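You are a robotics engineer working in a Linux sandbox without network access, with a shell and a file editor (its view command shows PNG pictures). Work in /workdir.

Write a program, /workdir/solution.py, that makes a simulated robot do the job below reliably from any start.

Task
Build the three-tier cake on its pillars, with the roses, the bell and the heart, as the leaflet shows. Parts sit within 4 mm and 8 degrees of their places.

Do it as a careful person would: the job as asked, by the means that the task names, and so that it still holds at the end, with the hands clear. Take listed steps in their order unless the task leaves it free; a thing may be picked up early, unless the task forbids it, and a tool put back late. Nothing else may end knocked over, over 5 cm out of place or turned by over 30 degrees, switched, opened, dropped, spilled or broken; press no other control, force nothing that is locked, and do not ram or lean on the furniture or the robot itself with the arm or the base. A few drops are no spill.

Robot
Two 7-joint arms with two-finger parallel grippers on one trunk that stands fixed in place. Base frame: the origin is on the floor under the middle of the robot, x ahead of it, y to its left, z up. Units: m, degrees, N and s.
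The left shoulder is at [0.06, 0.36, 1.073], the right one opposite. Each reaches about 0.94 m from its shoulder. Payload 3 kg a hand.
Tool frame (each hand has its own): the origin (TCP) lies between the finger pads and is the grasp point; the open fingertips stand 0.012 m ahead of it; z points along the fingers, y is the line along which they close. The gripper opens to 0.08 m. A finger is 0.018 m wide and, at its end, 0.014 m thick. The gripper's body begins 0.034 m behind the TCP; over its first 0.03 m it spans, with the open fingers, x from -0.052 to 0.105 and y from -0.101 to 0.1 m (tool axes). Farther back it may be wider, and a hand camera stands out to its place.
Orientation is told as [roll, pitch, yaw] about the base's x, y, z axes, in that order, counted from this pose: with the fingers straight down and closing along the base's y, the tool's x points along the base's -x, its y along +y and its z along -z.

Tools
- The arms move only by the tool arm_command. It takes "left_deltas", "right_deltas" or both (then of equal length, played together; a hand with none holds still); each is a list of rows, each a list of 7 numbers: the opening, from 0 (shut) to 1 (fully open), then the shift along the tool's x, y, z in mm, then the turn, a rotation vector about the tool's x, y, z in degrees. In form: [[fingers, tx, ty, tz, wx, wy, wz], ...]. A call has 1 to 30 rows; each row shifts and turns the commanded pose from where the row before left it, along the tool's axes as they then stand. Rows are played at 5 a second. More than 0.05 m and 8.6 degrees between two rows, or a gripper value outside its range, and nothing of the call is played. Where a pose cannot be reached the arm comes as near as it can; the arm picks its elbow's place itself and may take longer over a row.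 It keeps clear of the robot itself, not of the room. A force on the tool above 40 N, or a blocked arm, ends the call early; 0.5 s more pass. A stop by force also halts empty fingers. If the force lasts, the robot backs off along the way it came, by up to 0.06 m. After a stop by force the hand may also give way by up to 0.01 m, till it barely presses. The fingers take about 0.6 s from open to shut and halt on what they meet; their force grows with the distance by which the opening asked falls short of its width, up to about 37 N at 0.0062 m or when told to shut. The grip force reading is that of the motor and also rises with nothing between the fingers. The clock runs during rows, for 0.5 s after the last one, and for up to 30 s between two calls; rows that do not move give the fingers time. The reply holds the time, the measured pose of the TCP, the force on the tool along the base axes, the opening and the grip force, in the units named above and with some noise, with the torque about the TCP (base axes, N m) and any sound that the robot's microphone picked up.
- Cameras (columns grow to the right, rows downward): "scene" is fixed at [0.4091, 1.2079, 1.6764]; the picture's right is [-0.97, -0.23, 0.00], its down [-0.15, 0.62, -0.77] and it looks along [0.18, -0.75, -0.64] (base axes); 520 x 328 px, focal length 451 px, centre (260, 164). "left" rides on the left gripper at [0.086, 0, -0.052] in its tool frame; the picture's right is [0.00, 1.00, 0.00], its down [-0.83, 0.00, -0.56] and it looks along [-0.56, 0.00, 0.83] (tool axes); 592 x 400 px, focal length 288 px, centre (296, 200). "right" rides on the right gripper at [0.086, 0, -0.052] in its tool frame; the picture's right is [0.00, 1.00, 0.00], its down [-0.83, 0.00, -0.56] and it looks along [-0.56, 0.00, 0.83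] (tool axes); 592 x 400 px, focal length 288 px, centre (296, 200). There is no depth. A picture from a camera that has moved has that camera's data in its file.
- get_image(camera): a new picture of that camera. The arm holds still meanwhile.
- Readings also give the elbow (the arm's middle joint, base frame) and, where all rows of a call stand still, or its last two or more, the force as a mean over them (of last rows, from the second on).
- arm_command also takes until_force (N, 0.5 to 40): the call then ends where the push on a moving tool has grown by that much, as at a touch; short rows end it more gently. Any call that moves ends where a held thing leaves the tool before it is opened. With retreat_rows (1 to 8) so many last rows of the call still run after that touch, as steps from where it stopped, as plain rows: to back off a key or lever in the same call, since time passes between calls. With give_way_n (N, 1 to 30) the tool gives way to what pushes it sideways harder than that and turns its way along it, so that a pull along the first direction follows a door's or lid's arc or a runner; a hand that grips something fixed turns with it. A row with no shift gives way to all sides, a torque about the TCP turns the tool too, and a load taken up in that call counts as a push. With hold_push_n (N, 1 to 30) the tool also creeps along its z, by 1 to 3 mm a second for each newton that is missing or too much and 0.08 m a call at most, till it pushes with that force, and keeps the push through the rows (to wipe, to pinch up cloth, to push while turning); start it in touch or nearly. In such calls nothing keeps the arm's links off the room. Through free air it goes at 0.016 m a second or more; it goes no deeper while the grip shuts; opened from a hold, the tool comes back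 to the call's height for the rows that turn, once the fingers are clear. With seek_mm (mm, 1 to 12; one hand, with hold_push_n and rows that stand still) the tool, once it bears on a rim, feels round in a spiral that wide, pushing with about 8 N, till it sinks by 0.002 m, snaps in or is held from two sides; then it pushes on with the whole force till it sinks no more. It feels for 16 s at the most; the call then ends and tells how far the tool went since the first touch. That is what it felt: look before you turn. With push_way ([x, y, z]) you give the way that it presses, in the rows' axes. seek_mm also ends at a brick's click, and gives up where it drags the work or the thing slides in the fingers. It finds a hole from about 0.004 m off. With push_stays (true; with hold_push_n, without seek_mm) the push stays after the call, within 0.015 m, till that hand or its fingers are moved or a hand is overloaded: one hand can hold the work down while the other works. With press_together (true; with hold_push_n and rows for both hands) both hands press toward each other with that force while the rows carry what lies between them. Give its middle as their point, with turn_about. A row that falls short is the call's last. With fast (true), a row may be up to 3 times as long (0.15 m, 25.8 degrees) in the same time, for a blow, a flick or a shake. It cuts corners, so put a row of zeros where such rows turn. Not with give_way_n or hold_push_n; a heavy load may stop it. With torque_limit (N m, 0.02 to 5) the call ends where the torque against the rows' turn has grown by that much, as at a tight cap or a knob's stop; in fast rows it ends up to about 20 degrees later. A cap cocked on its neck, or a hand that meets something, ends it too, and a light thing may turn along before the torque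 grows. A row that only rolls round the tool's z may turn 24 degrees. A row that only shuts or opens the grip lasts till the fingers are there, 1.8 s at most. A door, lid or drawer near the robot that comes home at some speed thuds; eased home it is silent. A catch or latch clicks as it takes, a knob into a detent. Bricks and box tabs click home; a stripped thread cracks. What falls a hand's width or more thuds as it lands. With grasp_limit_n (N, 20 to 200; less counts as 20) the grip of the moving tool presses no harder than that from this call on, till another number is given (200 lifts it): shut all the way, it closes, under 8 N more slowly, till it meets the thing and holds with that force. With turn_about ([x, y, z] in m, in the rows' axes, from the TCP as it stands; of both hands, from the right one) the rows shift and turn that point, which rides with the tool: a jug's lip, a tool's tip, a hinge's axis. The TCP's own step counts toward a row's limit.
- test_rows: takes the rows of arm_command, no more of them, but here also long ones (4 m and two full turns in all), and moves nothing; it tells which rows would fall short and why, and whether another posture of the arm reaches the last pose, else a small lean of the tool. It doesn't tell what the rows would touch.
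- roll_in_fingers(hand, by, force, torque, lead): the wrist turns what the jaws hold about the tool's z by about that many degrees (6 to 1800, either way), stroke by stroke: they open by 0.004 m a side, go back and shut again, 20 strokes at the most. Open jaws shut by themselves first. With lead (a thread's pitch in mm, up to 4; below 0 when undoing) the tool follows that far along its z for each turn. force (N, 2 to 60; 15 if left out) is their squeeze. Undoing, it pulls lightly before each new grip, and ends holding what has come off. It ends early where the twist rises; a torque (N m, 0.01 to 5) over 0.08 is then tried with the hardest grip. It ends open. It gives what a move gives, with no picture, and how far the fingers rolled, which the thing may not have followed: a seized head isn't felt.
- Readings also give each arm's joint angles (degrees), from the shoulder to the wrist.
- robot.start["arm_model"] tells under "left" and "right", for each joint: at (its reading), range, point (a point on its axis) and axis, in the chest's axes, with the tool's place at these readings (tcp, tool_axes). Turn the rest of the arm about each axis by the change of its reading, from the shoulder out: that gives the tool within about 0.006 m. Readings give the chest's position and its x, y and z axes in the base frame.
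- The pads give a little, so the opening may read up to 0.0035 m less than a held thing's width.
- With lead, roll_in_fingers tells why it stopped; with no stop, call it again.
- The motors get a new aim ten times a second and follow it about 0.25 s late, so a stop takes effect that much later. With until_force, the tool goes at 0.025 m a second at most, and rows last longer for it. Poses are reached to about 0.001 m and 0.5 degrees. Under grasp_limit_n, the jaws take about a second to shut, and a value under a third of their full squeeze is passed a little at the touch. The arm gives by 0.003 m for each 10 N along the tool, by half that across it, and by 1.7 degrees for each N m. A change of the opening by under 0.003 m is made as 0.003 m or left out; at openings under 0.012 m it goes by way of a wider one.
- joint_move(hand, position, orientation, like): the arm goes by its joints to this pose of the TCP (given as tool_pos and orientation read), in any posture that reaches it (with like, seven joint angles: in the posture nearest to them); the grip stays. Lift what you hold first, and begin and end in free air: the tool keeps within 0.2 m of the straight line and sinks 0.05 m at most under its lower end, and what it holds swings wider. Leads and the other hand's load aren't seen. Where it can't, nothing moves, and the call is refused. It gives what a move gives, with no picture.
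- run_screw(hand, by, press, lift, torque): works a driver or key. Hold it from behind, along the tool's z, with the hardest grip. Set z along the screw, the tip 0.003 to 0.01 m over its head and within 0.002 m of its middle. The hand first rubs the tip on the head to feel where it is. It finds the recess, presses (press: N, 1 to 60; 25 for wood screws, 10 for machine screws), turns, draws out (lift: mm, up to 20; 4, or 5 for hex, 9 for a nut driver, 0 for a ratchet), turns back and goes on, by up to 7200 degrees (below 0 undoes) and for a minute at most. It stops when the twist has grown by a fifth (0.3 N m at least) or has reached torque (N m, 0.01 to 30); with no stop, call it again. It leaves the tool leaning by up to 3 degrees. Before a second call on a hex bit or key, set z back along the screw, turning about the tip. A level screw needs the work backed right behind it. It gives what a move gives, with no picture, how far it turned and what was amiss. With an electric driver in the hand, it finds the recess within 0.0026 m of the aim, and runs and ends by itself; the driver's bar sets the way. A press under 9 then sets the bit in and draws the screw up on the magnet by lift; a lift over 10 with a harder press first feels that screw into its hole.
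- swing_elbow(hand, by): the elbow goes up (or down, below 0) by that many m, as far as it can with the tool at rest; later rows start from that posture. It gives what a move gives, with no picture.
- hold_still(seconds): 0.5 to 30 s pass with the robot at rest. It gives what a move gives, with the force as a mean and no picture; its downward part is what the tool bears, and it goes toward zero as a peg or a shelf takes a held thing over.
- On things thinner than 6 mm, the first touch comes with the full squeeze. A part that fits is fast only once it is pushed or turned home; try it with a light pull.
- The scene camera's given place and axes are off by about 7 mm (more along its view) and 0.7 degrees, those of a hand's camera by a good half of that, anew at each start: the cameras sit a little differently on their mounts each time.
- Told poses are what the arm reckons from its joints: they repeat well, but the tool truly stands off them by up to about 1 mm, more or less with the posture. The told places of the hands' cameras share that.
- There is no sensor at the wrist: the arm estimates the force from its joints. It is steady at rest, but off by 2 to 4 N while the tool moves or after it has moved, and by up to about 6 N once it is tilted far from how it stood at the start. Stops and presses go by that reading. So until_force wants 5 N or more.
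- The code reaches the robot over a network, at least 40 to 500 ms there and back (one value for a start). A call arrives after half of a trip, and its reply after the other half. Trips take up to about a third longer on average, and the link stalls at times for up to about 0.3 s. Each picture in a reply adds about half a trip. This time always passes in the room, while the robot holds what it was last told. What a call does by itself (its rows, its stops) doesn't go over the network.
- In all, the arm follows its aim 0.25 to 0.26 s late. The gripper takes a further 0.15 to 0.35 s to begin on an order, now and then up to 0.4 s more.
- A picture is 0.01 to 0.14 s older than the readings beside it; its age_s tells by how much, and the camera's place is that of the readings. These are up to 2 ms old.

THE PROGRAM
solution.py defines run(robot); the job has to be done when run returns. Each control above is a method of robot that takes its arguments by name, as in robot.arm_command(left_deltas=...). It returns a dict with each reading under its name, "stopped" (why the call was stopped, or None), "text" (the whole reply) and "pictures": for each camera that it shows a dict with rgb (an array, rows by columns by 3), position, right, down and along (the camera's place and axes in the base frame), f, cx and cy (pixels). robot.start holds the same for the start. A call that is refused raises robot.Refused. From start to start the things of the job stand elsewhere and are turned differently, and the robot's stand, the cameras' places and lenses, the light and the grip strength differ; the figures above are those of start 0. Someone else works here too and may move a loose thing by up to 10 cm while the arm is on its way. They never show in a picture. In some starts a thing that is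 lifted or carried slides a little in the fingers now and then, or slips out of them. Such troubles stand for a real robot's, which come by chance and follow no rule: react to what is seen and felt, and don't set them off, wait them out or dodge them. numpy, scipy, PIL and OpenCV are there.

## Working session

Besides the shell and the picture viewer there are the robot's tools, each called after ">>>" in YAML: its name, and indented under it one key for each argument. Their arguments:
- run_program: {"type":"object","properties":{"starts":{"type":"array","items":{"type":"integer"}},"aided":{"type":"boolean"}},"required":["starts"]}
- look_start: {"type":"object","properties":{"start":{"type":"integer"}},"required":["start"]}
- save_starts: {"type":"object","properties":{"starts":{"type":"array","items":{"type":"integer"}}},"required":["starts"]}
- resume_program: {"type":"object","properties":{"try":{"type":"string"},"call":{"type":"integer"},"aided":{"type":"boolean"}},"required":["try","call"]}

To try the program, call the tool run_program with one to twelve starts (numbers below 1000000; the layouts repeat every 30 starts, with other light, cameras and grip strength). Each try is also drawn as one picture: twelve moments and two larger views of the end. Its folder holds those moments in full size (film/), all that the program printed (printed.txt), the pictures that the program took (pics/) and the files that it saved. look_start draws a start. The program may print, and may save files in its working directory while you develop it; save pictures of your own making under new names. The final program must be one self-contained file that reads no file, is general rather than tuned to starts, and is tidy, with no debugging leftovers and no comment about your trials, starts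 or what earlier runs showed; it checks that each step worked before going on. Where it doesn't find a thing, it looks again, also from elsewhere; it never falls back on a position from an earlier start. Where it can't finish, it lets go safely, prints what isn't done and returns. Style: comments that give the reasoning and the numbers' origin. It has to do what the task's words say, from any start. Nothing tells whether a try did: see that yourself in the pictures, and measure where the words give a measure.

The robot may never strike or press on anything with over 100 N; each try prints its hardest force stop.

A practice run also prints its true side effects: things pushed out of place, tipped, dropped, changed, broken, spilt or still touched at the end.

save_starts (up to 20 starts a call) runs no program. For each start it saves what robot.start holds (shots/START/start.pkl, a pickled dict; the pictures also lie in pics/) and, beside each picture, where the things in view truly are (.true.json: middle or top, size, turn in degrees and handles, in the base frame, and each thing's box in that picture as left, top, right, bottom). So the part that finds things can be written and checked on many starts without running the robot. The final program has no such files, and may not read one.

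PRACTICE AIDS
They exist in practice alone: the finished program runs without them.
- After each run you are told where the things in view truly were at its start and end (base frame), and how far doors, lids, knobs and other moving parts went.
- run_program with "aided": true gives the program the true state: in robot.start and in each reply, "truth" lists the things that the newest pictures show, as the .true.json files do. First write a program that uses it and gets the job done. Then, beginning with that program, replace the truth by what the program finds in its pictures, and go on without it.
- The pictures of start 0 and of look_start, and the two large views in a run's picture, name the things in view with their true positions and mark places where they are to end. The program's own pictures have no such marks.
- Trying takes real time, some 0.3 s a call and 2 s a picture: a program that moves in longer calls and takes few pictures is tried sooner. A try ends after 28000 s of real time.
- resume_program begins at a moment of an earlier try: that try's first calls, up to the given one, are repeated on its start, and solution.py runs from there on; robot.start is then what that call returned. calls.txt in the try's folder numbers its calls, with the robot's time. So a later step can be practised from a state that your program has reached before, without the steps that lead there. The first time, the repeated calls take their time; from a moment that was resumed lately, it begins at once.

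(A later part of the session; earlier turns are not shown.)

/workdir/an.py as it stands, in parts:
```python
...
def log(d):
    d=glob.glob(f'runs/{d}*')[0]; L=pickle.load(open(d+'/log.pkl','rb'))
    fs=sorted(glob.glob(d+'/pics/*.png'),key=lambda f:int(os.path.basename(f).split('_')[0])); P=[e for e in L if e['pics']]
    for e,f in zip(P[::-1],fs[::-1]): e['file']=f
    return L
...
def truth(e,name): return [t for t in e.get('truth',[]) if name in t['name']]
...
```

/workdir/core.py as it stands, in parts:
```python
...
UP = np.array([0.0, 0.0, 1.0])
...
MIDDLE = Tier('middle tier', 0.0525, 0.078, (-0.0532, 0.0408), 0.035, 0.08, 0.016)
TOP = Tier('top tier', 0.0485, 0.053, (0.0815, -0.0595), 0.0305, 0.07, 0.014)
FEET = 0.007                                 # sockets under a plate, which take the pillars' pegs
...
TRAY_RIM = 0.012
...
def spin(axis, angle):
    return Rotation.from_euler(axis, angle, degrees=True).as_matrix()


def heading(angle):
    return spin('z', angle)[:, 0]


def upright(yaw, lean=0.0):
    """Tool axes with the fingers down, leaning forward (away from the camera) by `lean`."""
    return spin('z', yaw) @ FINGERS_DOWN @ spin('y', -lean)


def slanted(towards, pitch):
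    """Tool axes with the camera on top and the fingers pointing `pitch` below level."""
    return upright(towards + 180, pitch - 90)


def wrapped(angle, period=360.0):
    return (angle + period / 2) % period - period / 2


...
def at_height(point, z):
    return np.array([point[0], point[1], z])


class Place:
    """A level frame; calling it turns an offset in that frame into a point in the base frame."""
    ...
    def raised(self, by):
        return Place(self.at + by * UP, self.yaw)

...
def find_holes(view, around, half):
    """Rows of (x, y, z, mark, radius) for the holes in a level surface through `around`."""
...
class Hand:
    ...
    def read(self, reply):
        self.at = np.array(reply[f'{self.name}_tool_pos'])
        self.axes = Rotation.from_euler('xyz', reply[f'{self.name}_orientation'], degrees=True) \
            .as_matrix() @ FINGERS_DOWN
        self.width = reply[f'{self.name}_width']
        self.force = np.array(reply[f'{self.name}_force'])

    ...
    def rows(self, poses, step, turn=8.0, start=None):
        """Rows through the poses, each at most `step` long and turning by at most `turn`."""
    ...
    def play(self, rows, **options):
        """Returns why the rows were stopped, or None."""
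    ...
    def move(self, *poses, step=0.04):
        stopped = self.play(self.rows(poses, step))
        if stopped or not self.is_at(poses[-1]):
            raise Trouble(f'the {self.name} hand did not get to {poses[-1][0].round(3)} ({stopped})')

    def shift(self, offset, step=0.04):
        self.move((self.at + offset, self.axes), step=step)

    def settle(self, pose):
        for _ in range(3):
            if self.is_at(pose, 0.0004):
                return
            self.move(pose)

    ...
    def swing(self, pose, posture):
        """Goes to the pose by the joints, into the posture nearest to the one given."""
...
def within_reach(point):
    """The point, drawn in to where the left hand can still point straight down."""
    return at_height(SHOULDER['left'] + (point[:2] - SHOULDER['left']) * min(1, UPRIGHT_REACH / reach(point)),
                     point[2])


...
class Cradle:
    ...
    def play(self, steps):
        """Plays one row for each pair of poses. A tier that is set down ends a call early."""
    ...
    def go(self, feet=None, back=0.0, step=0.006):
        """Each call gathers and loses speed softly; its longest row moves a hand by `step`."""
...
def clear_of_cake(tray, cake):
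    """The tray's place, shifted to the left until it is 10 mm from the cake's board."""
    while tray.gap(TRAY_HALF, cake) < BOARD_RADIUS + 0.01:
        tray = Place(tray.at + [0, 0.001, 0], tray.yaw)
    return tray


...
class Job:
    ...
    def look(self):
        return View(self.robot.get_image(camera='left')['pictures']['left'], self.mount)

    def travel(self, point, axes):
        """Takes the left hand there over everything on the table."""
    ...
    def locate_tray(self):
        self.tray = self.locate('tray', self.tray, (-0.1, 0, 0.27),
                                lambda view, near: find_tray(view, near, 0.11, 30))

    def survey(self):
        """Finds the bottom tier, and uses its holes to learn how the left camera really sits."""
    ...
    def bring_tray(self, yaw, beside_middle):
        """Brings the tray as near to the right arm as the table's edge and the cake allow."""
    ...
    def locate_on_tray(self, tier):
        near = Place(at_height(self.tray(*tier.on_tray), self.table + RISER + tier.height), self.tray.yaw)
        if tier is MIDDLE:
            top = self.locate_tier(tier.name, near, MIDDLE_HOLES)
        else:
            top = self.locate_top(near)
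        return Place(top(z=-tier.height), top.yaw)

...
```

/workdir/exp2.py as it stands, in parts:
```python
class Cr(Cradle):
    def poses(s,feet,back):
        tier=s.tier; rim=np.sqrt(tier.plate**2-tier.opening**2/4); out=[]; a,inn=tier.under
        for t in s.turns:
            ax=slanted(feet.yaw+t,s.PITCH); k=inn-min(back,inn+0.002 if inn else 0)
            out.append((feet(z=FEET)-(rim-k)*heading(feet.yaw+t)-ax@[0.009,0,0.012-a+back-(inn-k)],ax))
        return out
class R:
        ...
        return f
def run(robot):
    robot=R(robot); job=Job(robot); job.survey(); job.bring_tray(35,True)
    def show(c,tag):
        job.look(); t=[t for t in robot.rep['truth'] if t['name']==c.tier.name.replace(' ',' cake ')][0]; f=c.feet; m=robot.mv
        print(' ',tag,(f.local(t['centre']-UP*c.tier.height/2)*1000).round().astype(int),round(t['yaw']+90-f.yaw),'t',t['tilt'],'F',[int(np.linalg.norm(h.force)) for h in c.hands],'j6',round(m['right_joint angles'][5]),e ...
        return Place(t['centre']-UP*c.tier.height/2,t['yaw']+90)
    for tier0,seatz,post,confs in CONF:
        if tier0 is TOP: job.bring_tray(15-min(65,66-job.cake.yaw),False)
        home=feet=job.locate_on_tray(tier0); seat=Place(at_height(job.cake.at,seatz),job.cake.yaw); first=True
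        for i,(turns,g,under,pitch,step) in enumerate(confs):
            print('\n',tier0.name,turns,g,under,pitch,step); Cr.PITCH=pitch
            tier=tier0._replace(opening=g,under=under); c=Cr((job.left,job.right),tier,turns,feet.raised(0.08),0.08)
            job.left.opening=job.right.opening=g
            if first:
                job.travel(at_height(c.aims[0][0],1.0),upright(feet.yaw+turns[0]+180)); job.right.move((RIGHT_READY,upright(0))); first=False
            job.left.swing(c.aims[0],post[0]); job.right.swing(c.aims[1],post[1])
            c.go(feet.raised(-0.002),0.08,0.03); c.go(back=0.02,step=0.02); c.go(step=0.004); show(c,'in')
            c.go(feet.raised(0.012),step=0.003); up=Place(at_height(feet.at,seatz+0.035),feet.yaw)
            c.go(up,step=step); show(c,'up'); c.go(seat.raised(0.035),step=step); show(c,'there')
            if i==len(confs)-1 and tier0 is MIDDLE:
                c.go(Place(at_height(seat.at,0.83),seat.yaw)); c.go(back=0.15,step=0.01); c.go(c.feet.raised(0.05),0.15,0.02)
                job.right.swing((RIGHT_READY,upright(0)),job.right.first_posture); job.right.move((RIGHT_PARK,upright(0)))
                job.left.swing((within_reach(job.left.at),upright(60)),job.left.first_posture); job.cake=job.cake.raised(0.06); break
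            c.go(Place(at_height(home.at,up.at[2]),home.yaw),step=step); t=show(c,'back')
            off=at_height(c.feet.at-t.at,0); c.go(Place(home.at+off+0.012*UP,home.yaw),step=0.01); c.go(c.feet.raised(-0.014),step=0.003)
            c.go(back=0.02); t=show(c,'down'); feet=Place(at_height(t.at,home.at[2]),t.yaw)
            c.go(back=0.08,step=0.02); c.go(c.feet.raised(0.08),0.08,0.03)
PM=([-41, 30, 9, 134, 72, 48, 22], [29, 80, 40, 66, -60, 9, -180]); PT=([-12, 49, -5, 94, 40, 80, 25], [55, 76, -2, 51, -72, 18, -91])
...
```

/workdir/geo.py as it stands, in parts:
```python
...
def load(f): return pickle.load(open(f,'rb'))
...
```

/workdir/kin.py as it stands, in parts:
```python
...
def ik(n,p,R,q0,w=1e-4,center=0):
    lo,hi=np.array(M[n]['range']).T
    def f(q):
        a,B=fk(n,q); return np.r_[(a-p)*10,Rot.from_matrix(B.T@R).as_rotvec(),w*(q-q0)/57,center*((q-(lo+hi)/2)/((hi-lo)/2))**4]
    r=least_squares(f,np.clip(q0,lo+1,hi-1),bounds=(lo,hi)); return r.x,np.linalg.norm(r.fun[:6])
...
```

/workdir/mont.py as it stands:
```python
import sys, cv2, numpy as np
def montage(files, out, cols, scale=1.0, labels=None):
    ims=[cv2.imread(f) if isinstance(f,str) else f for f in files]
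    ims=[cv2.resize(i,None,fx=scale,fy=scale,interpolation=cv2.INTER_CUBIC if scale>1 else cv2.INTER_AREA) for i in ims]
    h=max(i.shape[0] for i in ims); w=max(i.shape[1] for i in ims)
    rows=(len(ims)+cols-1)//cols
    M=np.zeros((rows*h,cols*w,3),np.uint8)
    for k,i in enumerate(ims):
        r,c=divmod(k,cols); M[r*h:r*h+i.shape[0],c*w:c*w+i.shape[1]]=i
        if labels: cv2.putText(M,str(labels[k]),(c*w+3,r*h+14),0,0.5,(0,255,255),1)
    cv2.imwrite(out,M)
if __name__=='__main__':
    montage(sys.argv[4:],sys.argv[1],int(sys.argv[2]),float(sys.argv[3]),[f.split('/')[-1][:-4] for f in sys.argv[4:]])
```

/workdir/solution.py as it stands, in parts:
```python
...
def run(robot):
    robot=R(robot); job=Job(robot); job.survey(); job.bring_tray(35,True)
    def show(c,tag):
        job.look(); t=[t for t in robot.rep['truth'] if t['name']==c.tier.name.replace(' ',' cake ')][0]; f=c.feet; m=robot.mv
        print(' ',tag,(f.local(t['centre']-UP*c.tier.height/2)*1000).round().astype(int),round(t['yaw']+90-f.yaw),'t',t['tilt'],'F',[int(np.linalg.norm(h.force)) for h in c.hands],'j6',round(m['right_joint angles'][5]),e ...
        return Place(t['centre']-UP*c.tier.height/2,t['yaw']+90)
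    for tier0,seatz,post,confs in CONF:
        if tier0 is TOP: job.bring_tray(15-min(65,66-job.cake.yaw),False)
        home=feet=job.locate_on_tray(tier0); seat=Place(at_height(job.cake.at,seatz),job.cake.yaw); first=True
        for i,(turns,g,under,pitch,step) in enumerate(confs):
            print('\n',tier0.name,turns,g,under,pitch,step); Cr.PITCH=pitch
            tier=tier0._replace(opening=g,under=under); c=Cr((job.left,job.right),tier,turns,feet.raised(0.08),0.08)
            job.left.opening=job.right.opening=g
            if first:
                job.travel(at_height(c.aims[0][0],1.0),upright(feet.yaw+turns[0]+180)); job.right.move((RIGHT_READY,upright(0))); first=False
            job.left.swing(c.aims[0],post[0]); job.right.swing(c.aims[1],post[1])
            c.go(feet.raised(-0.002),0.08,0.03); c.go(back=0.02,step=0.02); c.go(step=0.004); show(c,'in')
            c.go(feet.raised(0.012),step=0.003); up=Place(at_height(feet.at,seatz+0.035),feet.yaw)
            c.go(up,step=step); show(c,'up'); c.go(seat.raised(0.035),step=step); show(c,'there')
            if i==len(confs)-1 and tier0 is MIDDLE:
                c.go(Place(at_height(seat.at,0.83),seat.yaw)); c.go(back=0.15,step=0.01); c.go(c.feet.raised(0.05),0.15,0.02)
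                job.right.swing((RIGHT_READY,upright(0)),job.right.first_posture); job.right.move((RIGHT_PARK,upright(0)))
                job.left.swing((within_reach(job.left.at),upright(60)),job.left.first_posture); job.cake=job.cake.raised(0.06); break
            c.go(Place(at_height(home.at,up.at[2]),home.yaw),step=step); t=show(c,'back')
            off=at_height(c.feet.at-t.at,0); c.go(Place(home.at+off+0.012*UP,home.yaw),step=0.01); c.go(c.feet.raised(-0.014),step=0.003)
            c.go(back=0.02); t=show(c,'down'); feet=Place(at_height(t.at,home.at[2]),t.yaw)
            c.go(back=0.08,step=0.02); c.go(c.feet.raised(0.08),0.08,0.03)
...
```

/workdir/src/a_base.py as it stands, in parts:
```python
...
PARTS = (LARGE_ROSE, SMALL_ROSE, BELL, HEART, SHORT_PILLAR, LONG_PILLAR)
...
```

>>> run_program:
  starts: [0]
  aided: true

```text
start 0: the program crashed; ended at 133 s after 55 calls; force stops 0; side effects: tc middle broken; tc middle is still touched; picture: runs/027_start0/film.png
truly, at the start (base frame, m): bottom cake tier middle [0.716, 0.183, 0.773], turned -87.0 degrees; middle cake tier middle [0.647, 0.536, 0.794], turned -89.0 degrees; top cake tier middle [0.783, 0.438, 0.792], turned -89.0 degrees; large sugar rose middle [0.603, -0.013, 0.766], turned -89.0 degrees; small sugar rose middle [0.66, -0.011, 0.764], turned -89.0 degrees; short pillar middle [0.776, -0.008, 0.78], turned -89.0 degrees; long pillar middle [0.836, -0.007, 0.789], turned -89.0 degrees; large sugar rose middle [0.604, -0.075, 0.766], turned -89.0 degrees; small sugar rose middle [0.661, -0.073, 0.764], turned -89.0 degrees; short pillar middle [0.777, -0.07, 0.78], turned -89.0 degrees; long pillar middle [0.837, -0.069, 0.789], turned -89.0 degrees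; large sugar rose middle [0.605, -0.137, 0.766], turned -89.0 degrees; small sugar rose middle [0.662, -0.135, 0.764], turned -89.0 degrees; short pillar middle [0.778, -0.132, 0.78], turned -89.0 degrees; long pillar middle [0.838, -0.131, 0.789], turned -89.0 degrees; large sugar rose middle [0.607, -0.199, 0.766], turned -89.0 degrees
truly, at the end (base frame, m): bottom cake tier middle [0.716, 0.183, 0.773], turned -87.0 degrees; middle cake tier middle [0.522, 0.374, 0.781], turned -160.0 degrees; top cake tier middle [0.677, 0.401, 0.793], turned -57.0 degrees; large sugar rose middle [0.603, -0.013, 0.766], turned -89.0 degrees; small sugar rose middle [0.66, -0.011, 0.764], turned -89.0 degrees; short pillar middle [0.776, -0.008, 0.78], turned -89.0 degrees; long pillar middle [0.836, -0.007, 0.789], turned -89.0 degrees; large sugar rose middle [0.604, -0.075, 0.766], turned -89.0 degrees; small sugar rose middle [0.661, -0.073, 0.764], turned -89.0 degrees; short pillar middle [0.777, -0.07, 0.78], turned -89.0 degrees; long pillar middle [0.837, -0.069, 0.789], turned -89.0 degrees; large sugar rose middle [0.605, -0.137, 0.766], turned -89.0 degrees; small sugar rose middle [0.662, -0.135, 0.764], turned -89.0 degrees; short pillar middle [0.778, -0.132, 0.78], turned -89.0 degrees; long pillar middle [0.838, -0.131, 0.789], turned -89.0 degrees; large sugar rose middle [0.607, -0.199, 0.766], turned -89.0 degrees

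 middle tier (-98, 42) 0.08 (0.013, 0) 40 0.006
  in [ 1 -1  2] 1 t 0 F [1, 4] j6 -6;  up [0 0 0] 1 t 1 F [4, 2] j6 -2;  there [1 2 0] 0 t 3 F [5, 3] j6 -18;  back [  -9  -42 -109] -103 t 180 F [2, 2] j6 -1;Traceback (most recent call last):
  File "<frozen runpy>", line 203, in _run_module_as_main
  File "<frozen runpy>", line 88, in _run_code
  File "solution.py", line 991, in run
    off=at_height(c.feet.at-t.at,0); c.go(Place(home.at+off+0.012*UP,home.yaw),step=0.01); c.go(c.feet.raised(-0.014),step=0.003)
                                     ~~~~^^^^^^^^^^^^^^^^^^^^^^^^^^^^^^^^^^^^^^^^^^^^^^^^
  File "solution.py", line 531, in go
    self.play([self.poses(start.towards(feet, share), first_back + share * (back - first_back))
    ~~~~~~~~~^^^^^^^^^^^^^^^^^^^^^^^^^^^^^^^^^^^^^^^^^^^^^^^^^^^^^^^^^^^^^^^^^^^^^^^^^^^^^^^^^^
               for share in shares])
               ^^^^^^^^^^^^^^^^^^^^^
  File "solution.py", line 519, in play
    raise Trouble(f'the hands did not follow with the {self.tier.name} ({reply["stopped"]})')
<run_path>.Trouble: the hands did not follow with the middle tier (None)
```

```bash
cd /workdir; python3 - <<'E'
s=open('exp2.py').read()
s=s.replace("k=inn-min(back,inn+0.002 if inn else 0)","k=inn-min(back,inn+0.002)")
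s=s.replace("enumerate(confs):","enumerate(confs):").replace("(turns,g,under,pitch,step)","(turns,g,under,pitch,step,push)").replace("under,pitch,step); Cr","under,pitch,step,push); Cr")
s=s.replace("c.go(feet.raised(0.012),step=0.003); up=","c.go(feet.raised(0.012),step=0.003); show(c,'lift'); c.go(back=-push,step=0.002); up=")
s=s.replace("c.go(up,step=step); show(c,'up'); c.go(seat.raised(0.035),step=step)","c.go(up,-push,step=step); show(c,'up'); c.go(seat.raised(0.035),-push,step=step)")
s=s.replace("home.yaw),step=step); t=show(c,'back')","home.yaw),-push,step=step); t=show(c,'back')")
s=s.replace("        return Place(t['centre']","        if t['tilt']>20: raise SystemExit\n        return Place(t['centre']")
s=s[:s.index('CONF=')]+'''CONF=[(MIDDLE,0.8415,PM,[((-98,42),0.08,(0.0185,0.004),40,0.012,0.002),((-98,42),0.08,(0.0185,0.004),40,0.012,0.006),((-98,42),0.08,(0.0185,0.004),40,0.012,0.0)]),
      (TOP,0.9255,PT,[((-100,63),0.08,(0.0185,0.002),42,0.012,0.004),((-100,63),0.08,(0.0185,0.002),42,0.012,0.008),((-100,63),0.08,(0.0185,0.002),42,0.012,0.001)])]
'''
open('exp2.py','w').write(s)
E
cat core.py exp2.py > solution.py
```

```text
(no output)
```

>>> run_program:
  starts: [0]
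  aided: true

```text
start 0: the program ran to its end; ended at 388 s after 176 calls; force stops 0; side effects: tc top is still touched; picture: runs/028_start0/film.png
truly, at the start (base frame, m): bottom cake tier middle [0.716, 0.183, 0.773], turned -87.0 degrees; middle cake tier middle [0.647, 0.536, 0.794], turned -89.0 degrees; top cake tier middle [0.783, 0.438, 0.792], turned -89.0 degrees; large sugar rose middle [0.603, -0.013, 0.766], turned -89.0 degrees; small sugar rose middle [0.66, -0.011, 0.764], turned -89.0 degrees; short pillar middle [0.776, -0.008, 0.78], turned -89.0 degrees; long pillar middle [0.836, -0.007, 0.789], turned -89.0 degrees; large sugar rose middle [0.604, -0.075, 0.766], turned -89.0 degrees; small sugar rose middle [0.661, -0.073, 0.764], turned -89.0 degrees; short pillar middle [0.777, -0.07, 0.78], turned -89.0 degrees; long pillar middle [0.837, -0.069, 0.789], turned -89.0 degrees; large sugar rose middle [0.605, -0.137, 0.766], turned -89.0 degrees; small sugar rose middle [0.662, -0.135, 0.764], turned -89.0 degrees; short pillar middle [0.778, -0.132, 0.78], turned -89.0 degrees; long pillar middle [0.838, -0.131, 0.789], turned -89.0 degrees; large sugar rose middle [0.607, -0.199, 0.766], turned -89.0 degrees
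truly, at the end (base frame, m): bottom cake tier middle [0.716, 0.183, 0.773], turned -87.0 degrees; middle cake tier middle [0.706, 0.187, 0.833], turned -86.0 degrees; top cake tier middle [0.72, 0.191, 0.976], turned -85.0 degrees; large sugar rose middle [0.603, -0.013, 0.766], turned -89.0 degrees; small sugar rose middle [0.66, -0.011, 0.764], turned -89.0 degrees; short pillar middle [0.776, -0.008, 0.78], turned -89.0 degrees; long pillar middle [0.836, -0.007, 0.789], turned -89.0 degrees; large sugar rose middle [0.604, -0.075, 0.766], turned -89.0 degrees; small sugar rose middle [0.661, -0.073, 0.764], turned -89.0 degrees; short pillar middle [0.777, -0.07, 0.78], turned -89.0 degrees; long pillar middle [0.837, -0.069, 0.789], turned -89.0 degrees; large sugar rose middle [0.605, -0.137, 0.766], turned -89.0 degrees; large sugar rose middle [0.607, -0.199, 0.766], turned -89.0 degrees; sugar bell middle [0.718, -0.04, 0.768], turned -89.0 degrees; decoration board middle [0.72, -0.102, 0.75], turned -89.0 degrees; tier tray middle [0.575, 0.433, 0.754], turned -137.0 degrees

 middle tier (-98, 42) 0.08 (0.0185, 0.004) 40 0.012 0.002
  in [1 0 2] 0 t 0 F [3, 2] j6 -2;  lift [ 1 -1  0] 0 t 0 F [3, 4] j6 -2;  up [ 1  0 -1] 0 t 0 F [3, 2] j6 1;  there [ 0 -1  0] 1 t 0 F [2, 2] j6 -18;  back [ 1  0 -1] 1 t 0 F [3, 2] j6 2;  down [1 0 2] 0 t 0 F [3, 4] j6 -7;
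 middle tier (-98, 42) 0.08 (0.0185, 0.004) 40 0.012 0.006
  in [0 0 2] 0 t 0 F [1, 2] j6 -3;  lift [0 0 0] 0 t 0 F [3, 3] j6 -3;  up [ 2 -2  2] 1 t 1 F [5, 2] j6 2;  there [ 3 -1  2] 0 t 2 F [4, 5] j6 -16;  back [ 4 -1  2] -1 t 1 F [4, 3] j6 3;  down [-1 -2  2] -1 t 0 F [2, 4] j6 -8;
 middle tier (-98, 42) 0.08 (0.0185, 0.004) 40 0.012 0.0
  in [1 1 2] 0 t 0 F [5, 7] j6 -7;  lift [0 0 0] 0 t 0 F [3, 6] j6 -7;  up [0 0 0] 0 t 0 F [3, 3] j6 -4;  there [-1  0  0] 0 t 0 F [2, 2] j6 -17;
 top tier (-100, 63) 0.08 (0.0185, 0.002) 42 0.012 0.004
  in [1 0 2] 0 t 0 F [1, 2] j6 33;  lift [1 0 0] 0 t 0 F [2, 3] j6 33;  up [2 0 0] -2 t 1 F [2, 3] j6 39;  there [1 0 0] -3 t 1 F [3, 2] j6 17;  back [ 1 -2 -1] -2 t 1 F [2, 1] j6 38;  down [-1 -3  2] -1 t 0 F [1, 1] j6 31;
 top tier (-100, 63) 0.08 (0.0185, 0.002) 42 0.012 0.008
  in [-2 -1  2] 0 t 0 F [2, 2] j6 34;  lift [-1 -1  0] 0 t 2 F [1, 4] j6 34;  up [-3 -2  0] 1 t 2 F [7, 7] j6 39;  there [-1 -3  0] 1 t 1 F [8, 6] j6 16;  back [-1 -2  0] 2 t 2 F [8, 5] j6 38;  down [-1 -3  3] 1 t 0 F [1, 2] j6 32;
 top tier (-100, 63) 0.08 (0.0185, 0.002) 42 0.012 0.001
  in [-1 -1  2] 0 t 0 F [2, 3] j6 32;  lift [-1 -1  0] -1 t 2 F [1, 3] j6 32;  up [-3 -3  0] -4 t 8 F [3, 2] j6 37;  there [ 5  7 -9] 2 t 40 F [4, 3] j6 17;
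```

```bash
cd /workdir; python3 - <<'E'
s=open('exp2.py').read()
s=s[:s.index('def run(')]+'''
def run(robot):
    robot=R(robot); job=Job(robot); job.survey(); L=job.left
    job.tray=Place(at_height(job.cake.at+[0,0.32,0],job.table+TRAY_RIM),0); job.locate_tray()
    def tr(name): return [t for t in robot.rep['truth'] if t['name']==name][0]
    for tier,turn,pitches in ((TOP,-75,(42,48,55)),(MIDDLE,-60,(40,46))):
        for pitch in pitches:
            feet=job.locate_on_tray(tier); rim=np.sqrt(tier.plate**2-0.04**2); ax=slanted(feet.yaw+turn,pitch); h=heading(feet.yaw+turn)
            if tier is TOP: ax=slanted(feet.yaw-40-90,pitch); h=heading(feet.yaw-130)
            P=lambda inn,back=0:(feet(z=FEET-0.002)-(rim-inn)*h-ax@[0.009,0,0.012-0.0185+back],ax)
            L.opening=0.08; job.travel(at_height(P(0,0.08)[0],1.0),upright(feet.yaw+(-130 if tier is TOP else turn)+180))
            L.swing((P(0,0.08)[0]+0.05*UP,ax),[-12,49,-5,94,40,80,25]); L.move(P(0,0.08),P(0,0.02),step=0.02); L.move(P(0),step=0.005); L.settle(P(0))
            print(tier.name,pitch,end=': '); first=None; f0=L.force
            for inn in np.arange(0,0.0101,0.00125):
                if inn: L.play(L.rows([P(inn)],1,start=P(inn-0.00125))+[[1,0,0,0,0,0,0]])
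                v=job.look(); hs=find_holes(v,feet(z=tier.height),0.06); first=hs[0,:3] if first is None else first
                d=min((x[:3]-first for x in hs),key=np.linalg.norm)
                print(f'{(L.at-P(0)[0])@h*1000:.1f}/{d@h*1000:.1f}/{(L.force-f0)@h:.0f}',end=' ')
                if d@h>0.0015 or (L.force-f0)@h<-7: break
            print(tr(tier.name.replace(' ',' cake '))['centre'])
            L.move(P(0),P(0,0.08),step=0.02); L.shift(0.1*UP); L.swing((within_reach(L.at),upright(60)),L.first_posture)
            job.locate_tray(); print('tray',job.tray.at.round(4))
    L.move((np.array([0.5,0.1,1.05]),upright(0)))
    job.right.swing((np.array([0.5,-0.17,1.0]),slanted(90,0)@spin('y',34)),job.right.first_posture); robot.get_image(camera='right')
'''
open('exp3.py','w').write(s)
E
cat core.py exp3.py > solution.py
```

```text
(no output)
```

>>> run_program:
  starts: [0]
  aided: true

```text
start 0: the program crashed; ended at 40 s after 29 calls; force stops 0; side effects: none; picture: runs/029_start0/film.png
truly, at the start (base frame, m): bottom cake tier middle [0.716, 0.183, 0.773], turned -87.0 degrees; middle cake tier middle [0.647, 0.536, 0.794], turned -89.0 degrees; top cake tier middle [0.783, 0.438, 0.792], turned -89.0 degrees; large sugar rose middle [0.603, -0.013, 0.766], turned -89.0 degrees; small sugar rose middle [0.66, -0.011, 0.764], turned -89.0 degrees; short pillar middle [0.776, -0.008, 0.78], turned -89.0 degrees; long pillar middle [0.836, -0.007, 0.789], turned -89.0 degrees; large sugar rose middle [0.604, -0.075, 0.766], turned -89.0 degrees; small sugar rose middle [0.661, -0.073, 0.764], turned -89.0 degrees; short pillar middle [0.777, -0.07, 0.78], turned -89.0 degrees; long pillar middle [0.837, -0.069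, 0.789], turned -89.0 degrees; large sugar rose middle [0.605, -0.137, 0.766], turned -89.0 degrees; small sugar rose middle [0.662, -0.135, 0.764], turned -89.0 degrees; short pillar middle [0.778, -0.132, 0.78], turned -89.0 degrees; long pillar middle [0.838, -0.131, 0.789], turned -89.0 degrees; large sugar rose middle [0.607, -0.199, 0.766], turned -89.0 degrees
truly, at the end (base frame, m): bottom cake tier middle [0.716, 0.183, 0.773], turned -87.0 degrees; middle cake tier middle [0.647, 0.536, 0.794], turned -89.0 degrees; top cake tier middle [0.783, 0.438, 0.792], turned -89.0 degrees; large sugar rose middle [0.603, -0.013, 0.766], turned -89.0 degrees; small sugar rose middle [0.66, -0.011, 0.764], turned -89.0 degrees; short pillar middle [0.776, -0.008, 0.78], turned -89.0 degrees; long pillar middle [0.836, -0.007, 0.789], turned -89.0 degrees; large sugar rose middle [0.604, -0.075, 0.766], turned -89.0 degrees; small sugar rose middle [0.661, -0.073, 0.764], turned -89.0 degrees; short pillar middle [0.777, -0.07, 0.78], turned -89.0 degrees; long pillar middle [0.837, -0.069, 0.789], turned -89.0 degrees; large sugar rose middle [0.605, -0.137, 0.766], turned -89.0 degrees; small sugar rose middle [0.662, -0.135, 0.764], turned -89.0 degrees; short pillar middle [0.778, -0.132, 0.78], turned -89.0 degrees; long pillar middle [0.838, -0.131, 0.789], turned -89.0 degrees; large sugar rose middle [0.607, -0.199, 0.766], turned -89.0 degrees
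Traceback (most recent call last):
  File "solution.py", line 978, in run
    L.swing((P(0,0.08)[0]+0.05*UP,ax),[-12,49,-5,94,40,80,25]); L.move(P(0,0.08),P(0,0.02),step=0.02); L.move(P(0),step=0.005); L.settle(P(0))
    ~~~~~~~^^^^^^^^^^^^^^^^^^^^^^^^^^^^^^^^^^^^^^^^^^^^^^^^^^^
  File "solution.py", line 462, in swing
    self.read(self.robot.joint_move(hand=self.name, position=pose[0].tolist(),
              ~~~~~~~~~~~~~~~~~~~~~^^^^^^^^^^^^^^^^^^^^^^^^^^^^^^^^^^^^^^^^^^^
  File "solution.py", line 962, in f
    s.rep=getattr(s.r,n)(**kw)
          ~~~~~~~~~~~~~~^^^^^^
Refused: it found no way there; nothing moved
```

```bash
cd /workdir; python3 - <<'E'
s=open('exp3.py').read()
s=s.replace("    job.tray=Place(at_height(job.cake.at+[0,0.32,0],job.table+TRAY_RIM),0); job.locate_tray()\n","    job.bring_tray(35,True)\n")
s=s.replace("((TOP,-75,(42,48,55)),(MIDDLE,-60,(40,46)))","((TOP,-145,(42,48,55)),(MIDDLE,-98,(40,46)))")
s=s.replace("            if tier is TOP: ax=slanted(feet.yaw-40-90,pitch); h=heading(feet.yaw-130)\n","")
s=s.replace("(-130 if tier is TOP else turn)","turn").replace("[-12,49,-5,94,40,80,25]); L.move","(PT if tier is TOP else PM)); L.move")
s=s.replace("    job.right.swing((np.array([0.5,-0.17,1.0]),slanted(90,0)@spin('y',34)),job.right.first_posture); robot.get_image(camera='right')\n","    job.right.swing((np.array([0.5,-0.1,1.05]),slanted(90,10)),job.right.first_posture); robot.get_image(camera='right')\n")
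s+="PM=[-41, 30, 9, 134, 72, 48, 22]; PT=[-12, 49, -5, 94, 40, 80, 25]\n"
open('exp3.py','w').write(s)
E
cat core.py exp3.py > solution.py
```

```text
(no output)
```

>>> run_program:
  starts: [0]
  aided: true

```text
start 0: the program ran to its end; ended at 227 s after 179 calls; force stops 0; side effects: none; picture: runs/030_start0/film.png
truly, at the start (base frame, m): bottom cake tier middle [0.716, 0.183, 0.773], turned -87.0 degrees; middle cake tier middle [0.647, 0.536, 0.794], turned -89.0 degrees; top cake tier middle [0.783, 0.438, 0.792], turned -89.0 degrees; large sugar rose middle [0.603, -0.013, 0.766], turned -89.0 degrees; small sugar rose middle [0.66, -0.011, 0.764], turned -89.0 degrees; short pillar middle [0.776, -0.008, 0.78], turned -89.0 degrees; long pillar middle [0.836, -0.007, 0.789], turned -89.0 degrees; large sugar rose middle [0.604, -0.075, 0.766], turned -89.0 degrees; small sugar rose middle [0.661, -0.073, 0.764], turned -89.0 degrees; short pillar middle [0.777, -0.07, 0.78], turned -89.0 degrees; long pillar middle [0.837, -0.069, 0.789], turned -89.0 degrees; large sugar rose middle [0.605, -0.137, 0.766], turned -89.0 degrees; small sugar rose middle [0.662, -0.135, 0.764], turned -89.0 degrees; short pillar middle [0.778, -0.132, 0.78], turned -89.0 degrees; long pillar middle [0.838, -0.131, 0.789], turned -89.0 degrees; large sugar rose middle [0.607, -0.199, 0.766], turned -89.0 degrees
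truly, at the end (base frame, m): bottom cake tier middle [0.716, 0.183, 0.773], turned -87.0 degrees; middle cake tier middle [0.507, 0.406, 0.794], turned -56.0 degrees; top cake tier middle [0.673, 0.397, 0.792], turned -56.0 degrees; large sugar rose middle [0.603, -0.013, 0.766], turned -89.0 degrees; small sugar rose middle [0.66, -0.011, 0.764], turned -89.0 degrees; short pillar middle [0.776, -0.008, 0.78], turned -89.0 degrees; long pillar middle [0.836, -0.007, 0.789], turned -89.0 degrees; large sugar rose middle [0.604, -0.075, 0.766], turned -89.0 degrees; small sugar rose middle [0.661, -0.073, 0.764], turned -89.0 degrees; short pillar middle [0.777, -0.07, 0.78], turned -89.0 degrees; long pillar middle [0.837, -0.069, 0.789], turned -89.0 degrees; large sugar rose middle [0.605, -0.137, 0.766], turned -89.0 degrees; small sugar rose middle [0.662, -0.135, 0.764], turned -89.0 degrees; short pillar middle [0.778, -0.132, 0.78], turned -89.0 degrees; long pillar middle [0.838, -0.131, 0.789], turned -89.0 degrees; large sugar rose middle [0.607, -0.199, 0.766], turned -89.0 degrees
top tier 42: -0.2/0.0/0 0.6/0.0/-1 1.8/0.3/-1 3.0/0.7/-1 4.1/1.3/-1 5.0/1.7/-2 [0.676, 0.402, 0.792]
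tray [0.5745 0.4057 0.7514]
top tier 48: 0.2/0.0/0 1.2/-0.1/0 2.7/0.0/0 3.8/0.0/-0 4.7/0.2/-1 5.9/0.6/-2 6.9/1.1/-2 7.9/2.0/-3 [0.674, 0.4, 0.792]
tray [0.5723 0.4054 0.7514]
top tier 55: 0.4/0.0/0 1.4/-0.0/-1 2.8/0.2/-2 3.7/-0.1/-2 5.1/-0.0/-2 6.3/0.2/-3 7.3/1.1/-3 8.2/2.2/-3 [0.673, 0.398, 0.792]
tray [0.5714 0.4049 0.7514]
middle tier 40: 0.3/0.0/0 1.1/-0.4/1 2.8/-0.2/1 3.8/-0.4/0 5.4/-0.3/-0 6.4/-0.1/-1 7.5/0.0/-1 7.5/0.0/-3 9.2/1.3/-3 [0.506, 0.408, 0.794]
tray [0.5711 0.4035 0.7514]
middle tier 46: -0.4/0.0/0 0.8/0.3/0 2.3/0.0/-0 3.2/-0.2/-1 4.6/0.1/0 5.6/0.1/1 7.2/-0.0/1 8.1/0.0/1 9.2/1.1/0 [0.507, 0.406, 0.794]
tray [0.5717 0.4027 0.7514]
```

```bash
cd /workdir; cat >> an.py <<'E'
TN={'large rose':'large sugar','small rose':'small sugar','bell':'bell','heart':'heart','short pillar':'short pillar','long pillar':'long pillar'}
def held(e):
    p,R,w=e['hand']; part=[q for q in PARTS if q.name==e['loc']['part']][0]
    t=min(truth(e,TN[part.name]),key=lambda t:np.linalg.norm(t['centre']-p),default=None)
    if t is None or np.linalg.norm(t['centre']-p)>0.05: return None
    d=(t['centre']-(p-UP*(part.grip-part.top/2)))*1000; yaw=np.degrees(np.arctan2(-R[0,1],R[1,1]))
    return (spin('z',-yaw)@d).round().astype(int).tolist(),t['tilt']
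E
python3 -c "
from an import *
for d in ('026_start0','026_start12','026_start25','026_start19'):
    L=log(d); print(d); o=''
    for e in L:
        if e['pics'] and 'part' in e['loc'] and e['stack'][1] in('set_part','insert') and L[e['n']-2]['stack'][0] not in ('grip',) and 'let_go' not in L[e['n']-2]['stack']:
            o+=(f\"\n {e['loc']['part'][:7]} w{e['hand'][2]*1000:.1f} \" if e['stack'][1]=='set_part' else ' -> ')+str(held(e))
    print(o.replace('\n',' |'))
    print([(e['n'],np.round(e['left_force'],1).tolist(),e['stack'][1]) for e in L if e.get('stopped')])
"
```

```text
026_start0
 | bell w24.4 None -> None | large r w30.0 ([1, -1, 0], 2) -> ([1, 0, 1], 2) | large r w30.0 ([1, -1, 1], 4) -> ([1, -1, 1], 4) | large r w30.0 ([1, 0, 1], 2) -> ([1, -1, 2], 2) | large r w30.0 ([1, -1, 1], 2) -> ([1, 0, 1], 2) | long pi w20.0 ([1, 0, 0], 0) -> ([1, -1, 0], 1) | long pi w20.0 ([0, 0, 0], 3) -> ([-1, 0, 0], 2) | long pi w20.0 ([-1, 0, 1], 2) -> ([-1, 1, 1], 2) | long pi w19.6 None -> None | small r w21.8 ([0, -1, 1], 2) -> ([0, 0, 2], 2) | small r w21.8 ([1, 0, 0], 2) -> ([1, 0, 1], 3) | small r w21.8 ([1, -1, 1], 0) -> ([1, 0, 1], 1) | small r w21.8 None -> None | short p w16.3 ([1, 0, 1], 0) -> ([1, 0, 1], 0) | short p w16.3 ([1, -1, 1], 0) -> ([1, 0, 1], 0) | short p w16.3 ([1, 0, 1], 0) -> ([2, -1, 1], 1) | short p w16.3 None -> None
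[(129, [0.3, 0.9, 2.4], 'insert'), (228, [3.5, -0.5, -1.0], 'insert'), (229, [2.1, -0.6, -1.1], 'insert'), (230, [0.7, -0.3, -0.4], 'insert'), (254, [0.5, -1.5, 0.2], 'insert'), (255, [0.0, -1.4, -0.6], 'insert'), (281, [0.7, 0.3, 0.0], 'insert'), (282, [0.1, 0.5, 0.3], 'insert'), (379, [-0.4, -0.6, -0.3], 'insert'), (425, [1.1, 0.3, 0.1], 'insert'), (426, [1.4, -0.4, -0.9], 'insert'), (449, [-1.4, 0.0, 0.6], 'insert'), (500, [-1.0, -0.1, -0.5], 'insert'), (501, [-0.1, -0.1, 0.5], 'insert'), (524, [-0.2, 1.5, -0.1], 'insert'), (526, [-0.7, 0.4, 1.8], 'insert')]
026_start12
 | bell w24.5 None -> None | large r w30.1 ([1, 0, 0], 2) -> ([0, 0, 0], 2)
[]
026_start25
 | bell w24.4 None -> None | large r w30.1 ([1, 0, -1], 2) -> ([1, 0, -1], 2) | large r w29.3 ([-1, 0, 0], 5) -> ([0, 0, 0], 6) | large r w30.1 ([-1, 0, 0], 2) -> ([-1, 0, 0], 2) | large r w30.1 ([0, 0, -1], 2) -> ([0, -1, -1], 2) | long pi w20.0 ([-2, -1, 0], 3) -> ([-2, -1, 0], 3) | long pi w20.0 ([-2, 0, 0], 3) -> ([-3, 0, 0], 2) | long pi w20.0 ([-2, -1, 0], 3) -> ([-3, -1, 0], 2) | long pi w19.6 None -> None
[(64, [-0.5, 3.6, 1.8], 'insert'), (165, [-2.3, 1.2, 1.0], 'insert'), (193, [0.4, -0.8, -1.4], 'insert'), (194, [-0.2, 0.0, -2.4], 'insert'), (215, [0.1, -0.7, -1.2], 'insert'), (216, [0.0, -0.4, -0.9], 'insert'), (241, [3.8, 1.2, -1.5], 'insert'), (242, [0.0, 0.9, -0.7], 'insert'), (267, [-0.8, 0.0, -1.1], 'insert'), (268, [-1.5, -0.4, -0.7], 'insert')]
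026_start19
 | bell w24.3 None -> None | large r w30.0 ([1, 1, 0], 2) -> ([0, 1, -1], 2) | large r w30.0 ([1, 0, -1], 4) -> ([1, 0, -1], 4) | large r w30.0 ([0, 0, 0], 2) -> ([0, 0, 0], 1) | large r w30.0 ([0, -1, 0], 2) -> ([0, 0, 0], 1) | long pi w20.0 ([0, 0, 0], 0) -> ([1, 0, 0], 0) | long pi w20.0 ([0, -1, 1], 1) -> ([-1, 0, 1], 0) | long pi w20.0 ([-2, 0, 0], 3) -> ([-2, 0, -1], 2) | long pi w20.0 None -> None
[(246, [3.2, 0.7, -0.4], 'insert'), (247, [2.4, -1.5, 0.8], 'insert'), (248, [2.9, -1.1, -0.3], 'insert')]
```

```bash
cd /workdir; cat > t10.py <<'E'
from kin import ik,fk,M as AM
from core import *
import pickle
lay=pickle.load(open('lay.pkl','rb'))
C=np.array([l['C'][0][:2]+[l['C'][1]] for l in lay]); C[:,2]=wrapped(C[:,2],90)
print(np.round(C[[12,20,14,25,16,19,10,17,1]],3).tolist()); print(AM['right']['range'])
def P(at,yaw,turn,pitch,ins,plate=0.053):
    ax=slanted(yaw+turn,pitch); return at+UP*0.007-(np.sqrt(plate**2-0.04**2)-ins)*heading(yaw+turn)-ax@[0.009,0,-0.0065],ax
def chk(n,p,likes):
    out=[]
    for k in likes:
        q,e=ik(n,p[0],p[1],np.array(k,float),1e-4,0.01); out.append((round(e,3),q))
    e,q=min(out,key=lambda o:o[0]); return f'{"" if e<0.004 else "X"}{q[3]:.0f}/{q[4]:.0f}/{q[5]:.0f}'
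def clear(p,cake):
    pts=np.array([[x,y,z] for x in(-0.03,0.03) for y in np.linspace(-0.1,0.1,11) for z in (-0.034,-0.064,-0.1)])@p[1].T+p[0]
    r=np.hypot(*(pts[:,:2]-cake[:2]).T); return (r-np.where(pts[:,2]<0.835,0.098,0.08)).min()
idx=[12,20,14,25,16,19,10,17,1]
for psi,turn in ((-50,65),(-31,46),(-40,46),(-50,46),(-25,46),(-55,76),(-45,76)):
    o=''; cl=[]
    for i in idx[:5]:
        cake=np.r_[C[i,:2],0]; tray=clear_of_cake(Place([0.574,cake[1],0],psi),cake); at=at_height(tray(*TOP.on_tray),0.768)
        p=P(at,psi,turn,48,0.004); o+=' '+chk('right',p,[[55,76,-2,51,-72,18,-91]]); cl.append(clear(p,cake))
        if i==25: l=P(at,psi,-98,40,0.003); lo=chk('left',l,[[-12,49,-5,94,40,80,25]])+f' cl {clear(l,cake):.3f}'
    print('pick',psi,turn,o,'clear',round(min(cl),3),'| left',lo)
for turn,pitch in ((46,25),(65,25),(76,25),(76,40),(65,35)):
    print('place',turn,pitch,*[chk('right',P(np.r_[C[i,:2],0.9255],C[i,2],turn,pitch,0.0055),[[55,76,-2,51,-72,18,-91]]) for i in idx])
print('left',*[chk('left',P(np.r_[C[i,:2],0.9255],C[i,2],-98,25,0.0055),[[-12,49,-5,94,40,80,25]]) for i in idx])
E
python3 t10.py
```

```text
[[0.726, 0.225, 4.0], [0.747, 0.235, -2.0], [0.748, 0.233, -2.0], [0.765, 0.182, 2.0], [0.742, 0.186, 7.0], [0.745, 0.204, 14.0], [0.734, 0.204, 13.0], [0.715, 0.208, -15.0], [0.738, 0.193, -9.0]]
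[[-164.0, 164.0], [-99.0, 99.0], [-164.0, 164.0], [6.0, 174.0], [-164.0, 164.0], [-33.0, 179.0], [-209.0, 119.0]]
pick -50 65  41/-41/34 47/-47/33 48/-48/32 72/-69/26 65/-63/28 clear 0.057 | left 84/23/88 cl -0.012
pick -31 46  X27/-0/24 X27/-0/26 X27/-0/27 56/-55/28 X27/-1/34 clear 0.049 | left 85/34/84 cl 0.013
pick -40 46  X27/-0/34 X27/-0/38 X27/-0/38 62/-58/34 49/-49/38 clear 0.062 | left 84/29/86 cl -0.004
pick -50 46  X27/-0/44 X27/-1/46 X27/-1/47 60/-55/44 49/-49/47 clear 0.092 | left 84/23/88 cl -0.012
pick -25 46  X27/-0/20 X27/-0/21 X27/-0/21 41/-37/27 X27/-0/26 clear 0.042 | left 85/35/83 cl 0.048
pick -55 76  52/-51/27 54/-53/27 55/-54/26 74/-75/21 69/-69/23 clear 0.054 | left 84/20/89 cl -0.015
pick -45 76  47/-40/20 52/-47/18 54/-49/18 72/-81/15 66/-71/16 clear 0.023 | left 84/26/87 cl -0.008
place 46 25 57/-126/0 48/-114/-1 48/-115/-1 68/-46/-20 73/-52/-20 X38/-90/-27 X36/-91/-30 70/-133/13 68/-140/13
place 65 25 X37/-90/-29 61/-61/4 62/-61/4 X37/-90/-28 X35/-95/-33 X36/-90/-31 X35/-92/-33 66/-136/6 51/-100/-20
place 76 25 X36/-90/-31 X60/-69/19 X60/-69/20 X36/-90/-30 X35/-99/-33 X35/-90/-32 X35/-96/-33 42/-108/-27 X35/-91/-33
place 76 40 X35/-91/-33 56/-62/33 56/-62/33 X35/-90/-32 X35/-105/-33 X35/-92/-33 X35/-100/-33 X35/-107/-33 X35/-100/-33
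place 65 35 X36/-90/-31 62/-59/14 62/-59/14 X36/-90/-30 X35/-100/-33 X35/-90/-32 X35/-96/-33 72/-91/3 X35/-94/-33
left 89/71/85 75/67/92 74/67/92 76/71/85 89/73/79 94/75/72 96/74/72 69/61/101 70/65/96
```

```bash
cd /workdir; cat > t11.py <<'E'
exec(open('t10.py').read().split('idx=')[0].replace('print(','(lambda *a:0)('))
def path(n,q,poses):
    worst=0; j6=[]; j4=[]
    for p in poses:
        q,e=ik(n,p[0],p[1],q,2e-3,0.004); worst=max(worst,e); j6.append(q[5]); j4.append(q[3])
    return ('X' if worst>0.004 else '')+f'{min(j4):.0f}/{q[4]:.0f}/{min(j6):.0f}'
idx=[12,20,25,16,19,10,17,1]
for psi,rule,pc in ((-50,lambda y:min(65,66-y),40),(-50,lambda y:min(65,66-y),30),(-50,lambda y:min(65,66-y),22),(-50,lambda y:min(76,66-y),30),(-45,lambda y:min(65,60-y),25),(-55,lambda y:76,40),(-55,lambda y:76,30)):
    o=''
    for i in idx:
        cake=np.r_[C[i,:2],0]; turn=rule(C[i,2]); ps=15-turn if psi==-50 else 20-turn; tray=clear_of_cake(Place([0.574,cake[1],0],ps),cake); at=at_height(tray(*TOP.on_tray),0.768); seat=np.r_[C[i,:2],0.9255]
        up=at_height(at,0.96); poses=[P(at,ps,turn,48,0.004)]+[P(at+(up-at)*k,ps,turn,48+(pc-48)*k,0.005) for k in np.linspace(0.2,1,5)]
        poses+=[P(up+(seat+0.035*UP-up)*k,ps+(C[i,2]-ps)*k,turn,pc,0.005) for k in np.linspace(0.1,1,10)]+[P(seat,C[i,2],turn,pc,0.005)]
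        q0,_=ik('right',*poses[0],np.array([55,76,-2,51,-72,18,-91.]),1e-4,0.01); o+=' '+path('right',q0,poses)
    print(psi,pc,o)
for psi in (-50,-42,-36):
  for tl in (-98,-90,-80):
    cl=[]
    for i in range(30):
        cake=np.r_[C[i,:2],0]; tray=clear_of_cake(Place([0.574,cake[1],0],psi),cake); cl.append(clear(P(at_height(tray(*TOP.on_tray),0.768),psi,tl,40,0.003),cake))
    print(psi,tl,round(min(cl),3),end='; ')
E
timeout 570 python3 t11.py
```

```text
-50 40  33/-61/6 47/-57/8 68/-59/5 61/-62/5 43/-60/6 33/-62/5 47/-72/5 62/-67/6
-50 30  33/-64/-6 47/-60/-3 68/-60/-6 61/-64/-7 43/-62/-5 33/-64/-6 47/-114/-5 62/-80/-5
-50 22  33/-66/-5 47/-63/-8 60/-61/-7 61/-65/-3 43/-63/-8 33/-66/-5 47/-147/6 58/-115/-8
-50 30  33/-64/-6 49/-59/-3 68/-60/-6 61/-64/-7 43/-62/-5 33/-64/-6 55/-76/-6 X35/-94/-33
-45 25  X6/-76/-5 40/-65/-7 61/-67/-5 45/-75/-5 X6/-71/-6 X6/-76/-5 42/-137/2 60/-98/-6
-55 40  X52/-77/6 54/-62/8 X61/-78/4 X66/-78/4 X61/-80/5 X62/-79/5 56/-67/5 66/-62/5
-55 30  X52/-73/-6 X54/-71/-4 X65/-73/-6 X35/-101/-33 X35/-90/-33 X35/-97/-33 56/-76/-6 66/-63/-6
-50 -98 -0.012; -50 -90 0.0; -50 -80 0.009; -42 -98 -0.006; -42 -90 0.0; -42 -80 0.011; -36 -98 -0.001; -36 -90 0.008; -36 -80 0.023; 
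```

```bash
cd /workdir; f=$(ls runs/030_start0/pics/*right.png | tail -1); echo $f; cat ${f%.png}.json; python3 -c "
import cv2,sys
a=cv2.imread('$f'); cv2.imwrite('v/a.png',cv2.resize(a[::-1,::-1],None,fx=2,fy=2,interpolation=cv2.INTER_CUBIC))"
```

```text
runs/030_start0/pics/210_right.png
{"position": [0.5002, -0.136, 1.1431], "right": [1.0, 0.0021, 0.001], "down": [0.0022, -0.6977, -0.7164], "along": [-0.0009, 0.7164, -0.6977], "f": 288.3, "cx": 296.0, "cy": 200.0, "age_s": 0.1}
```

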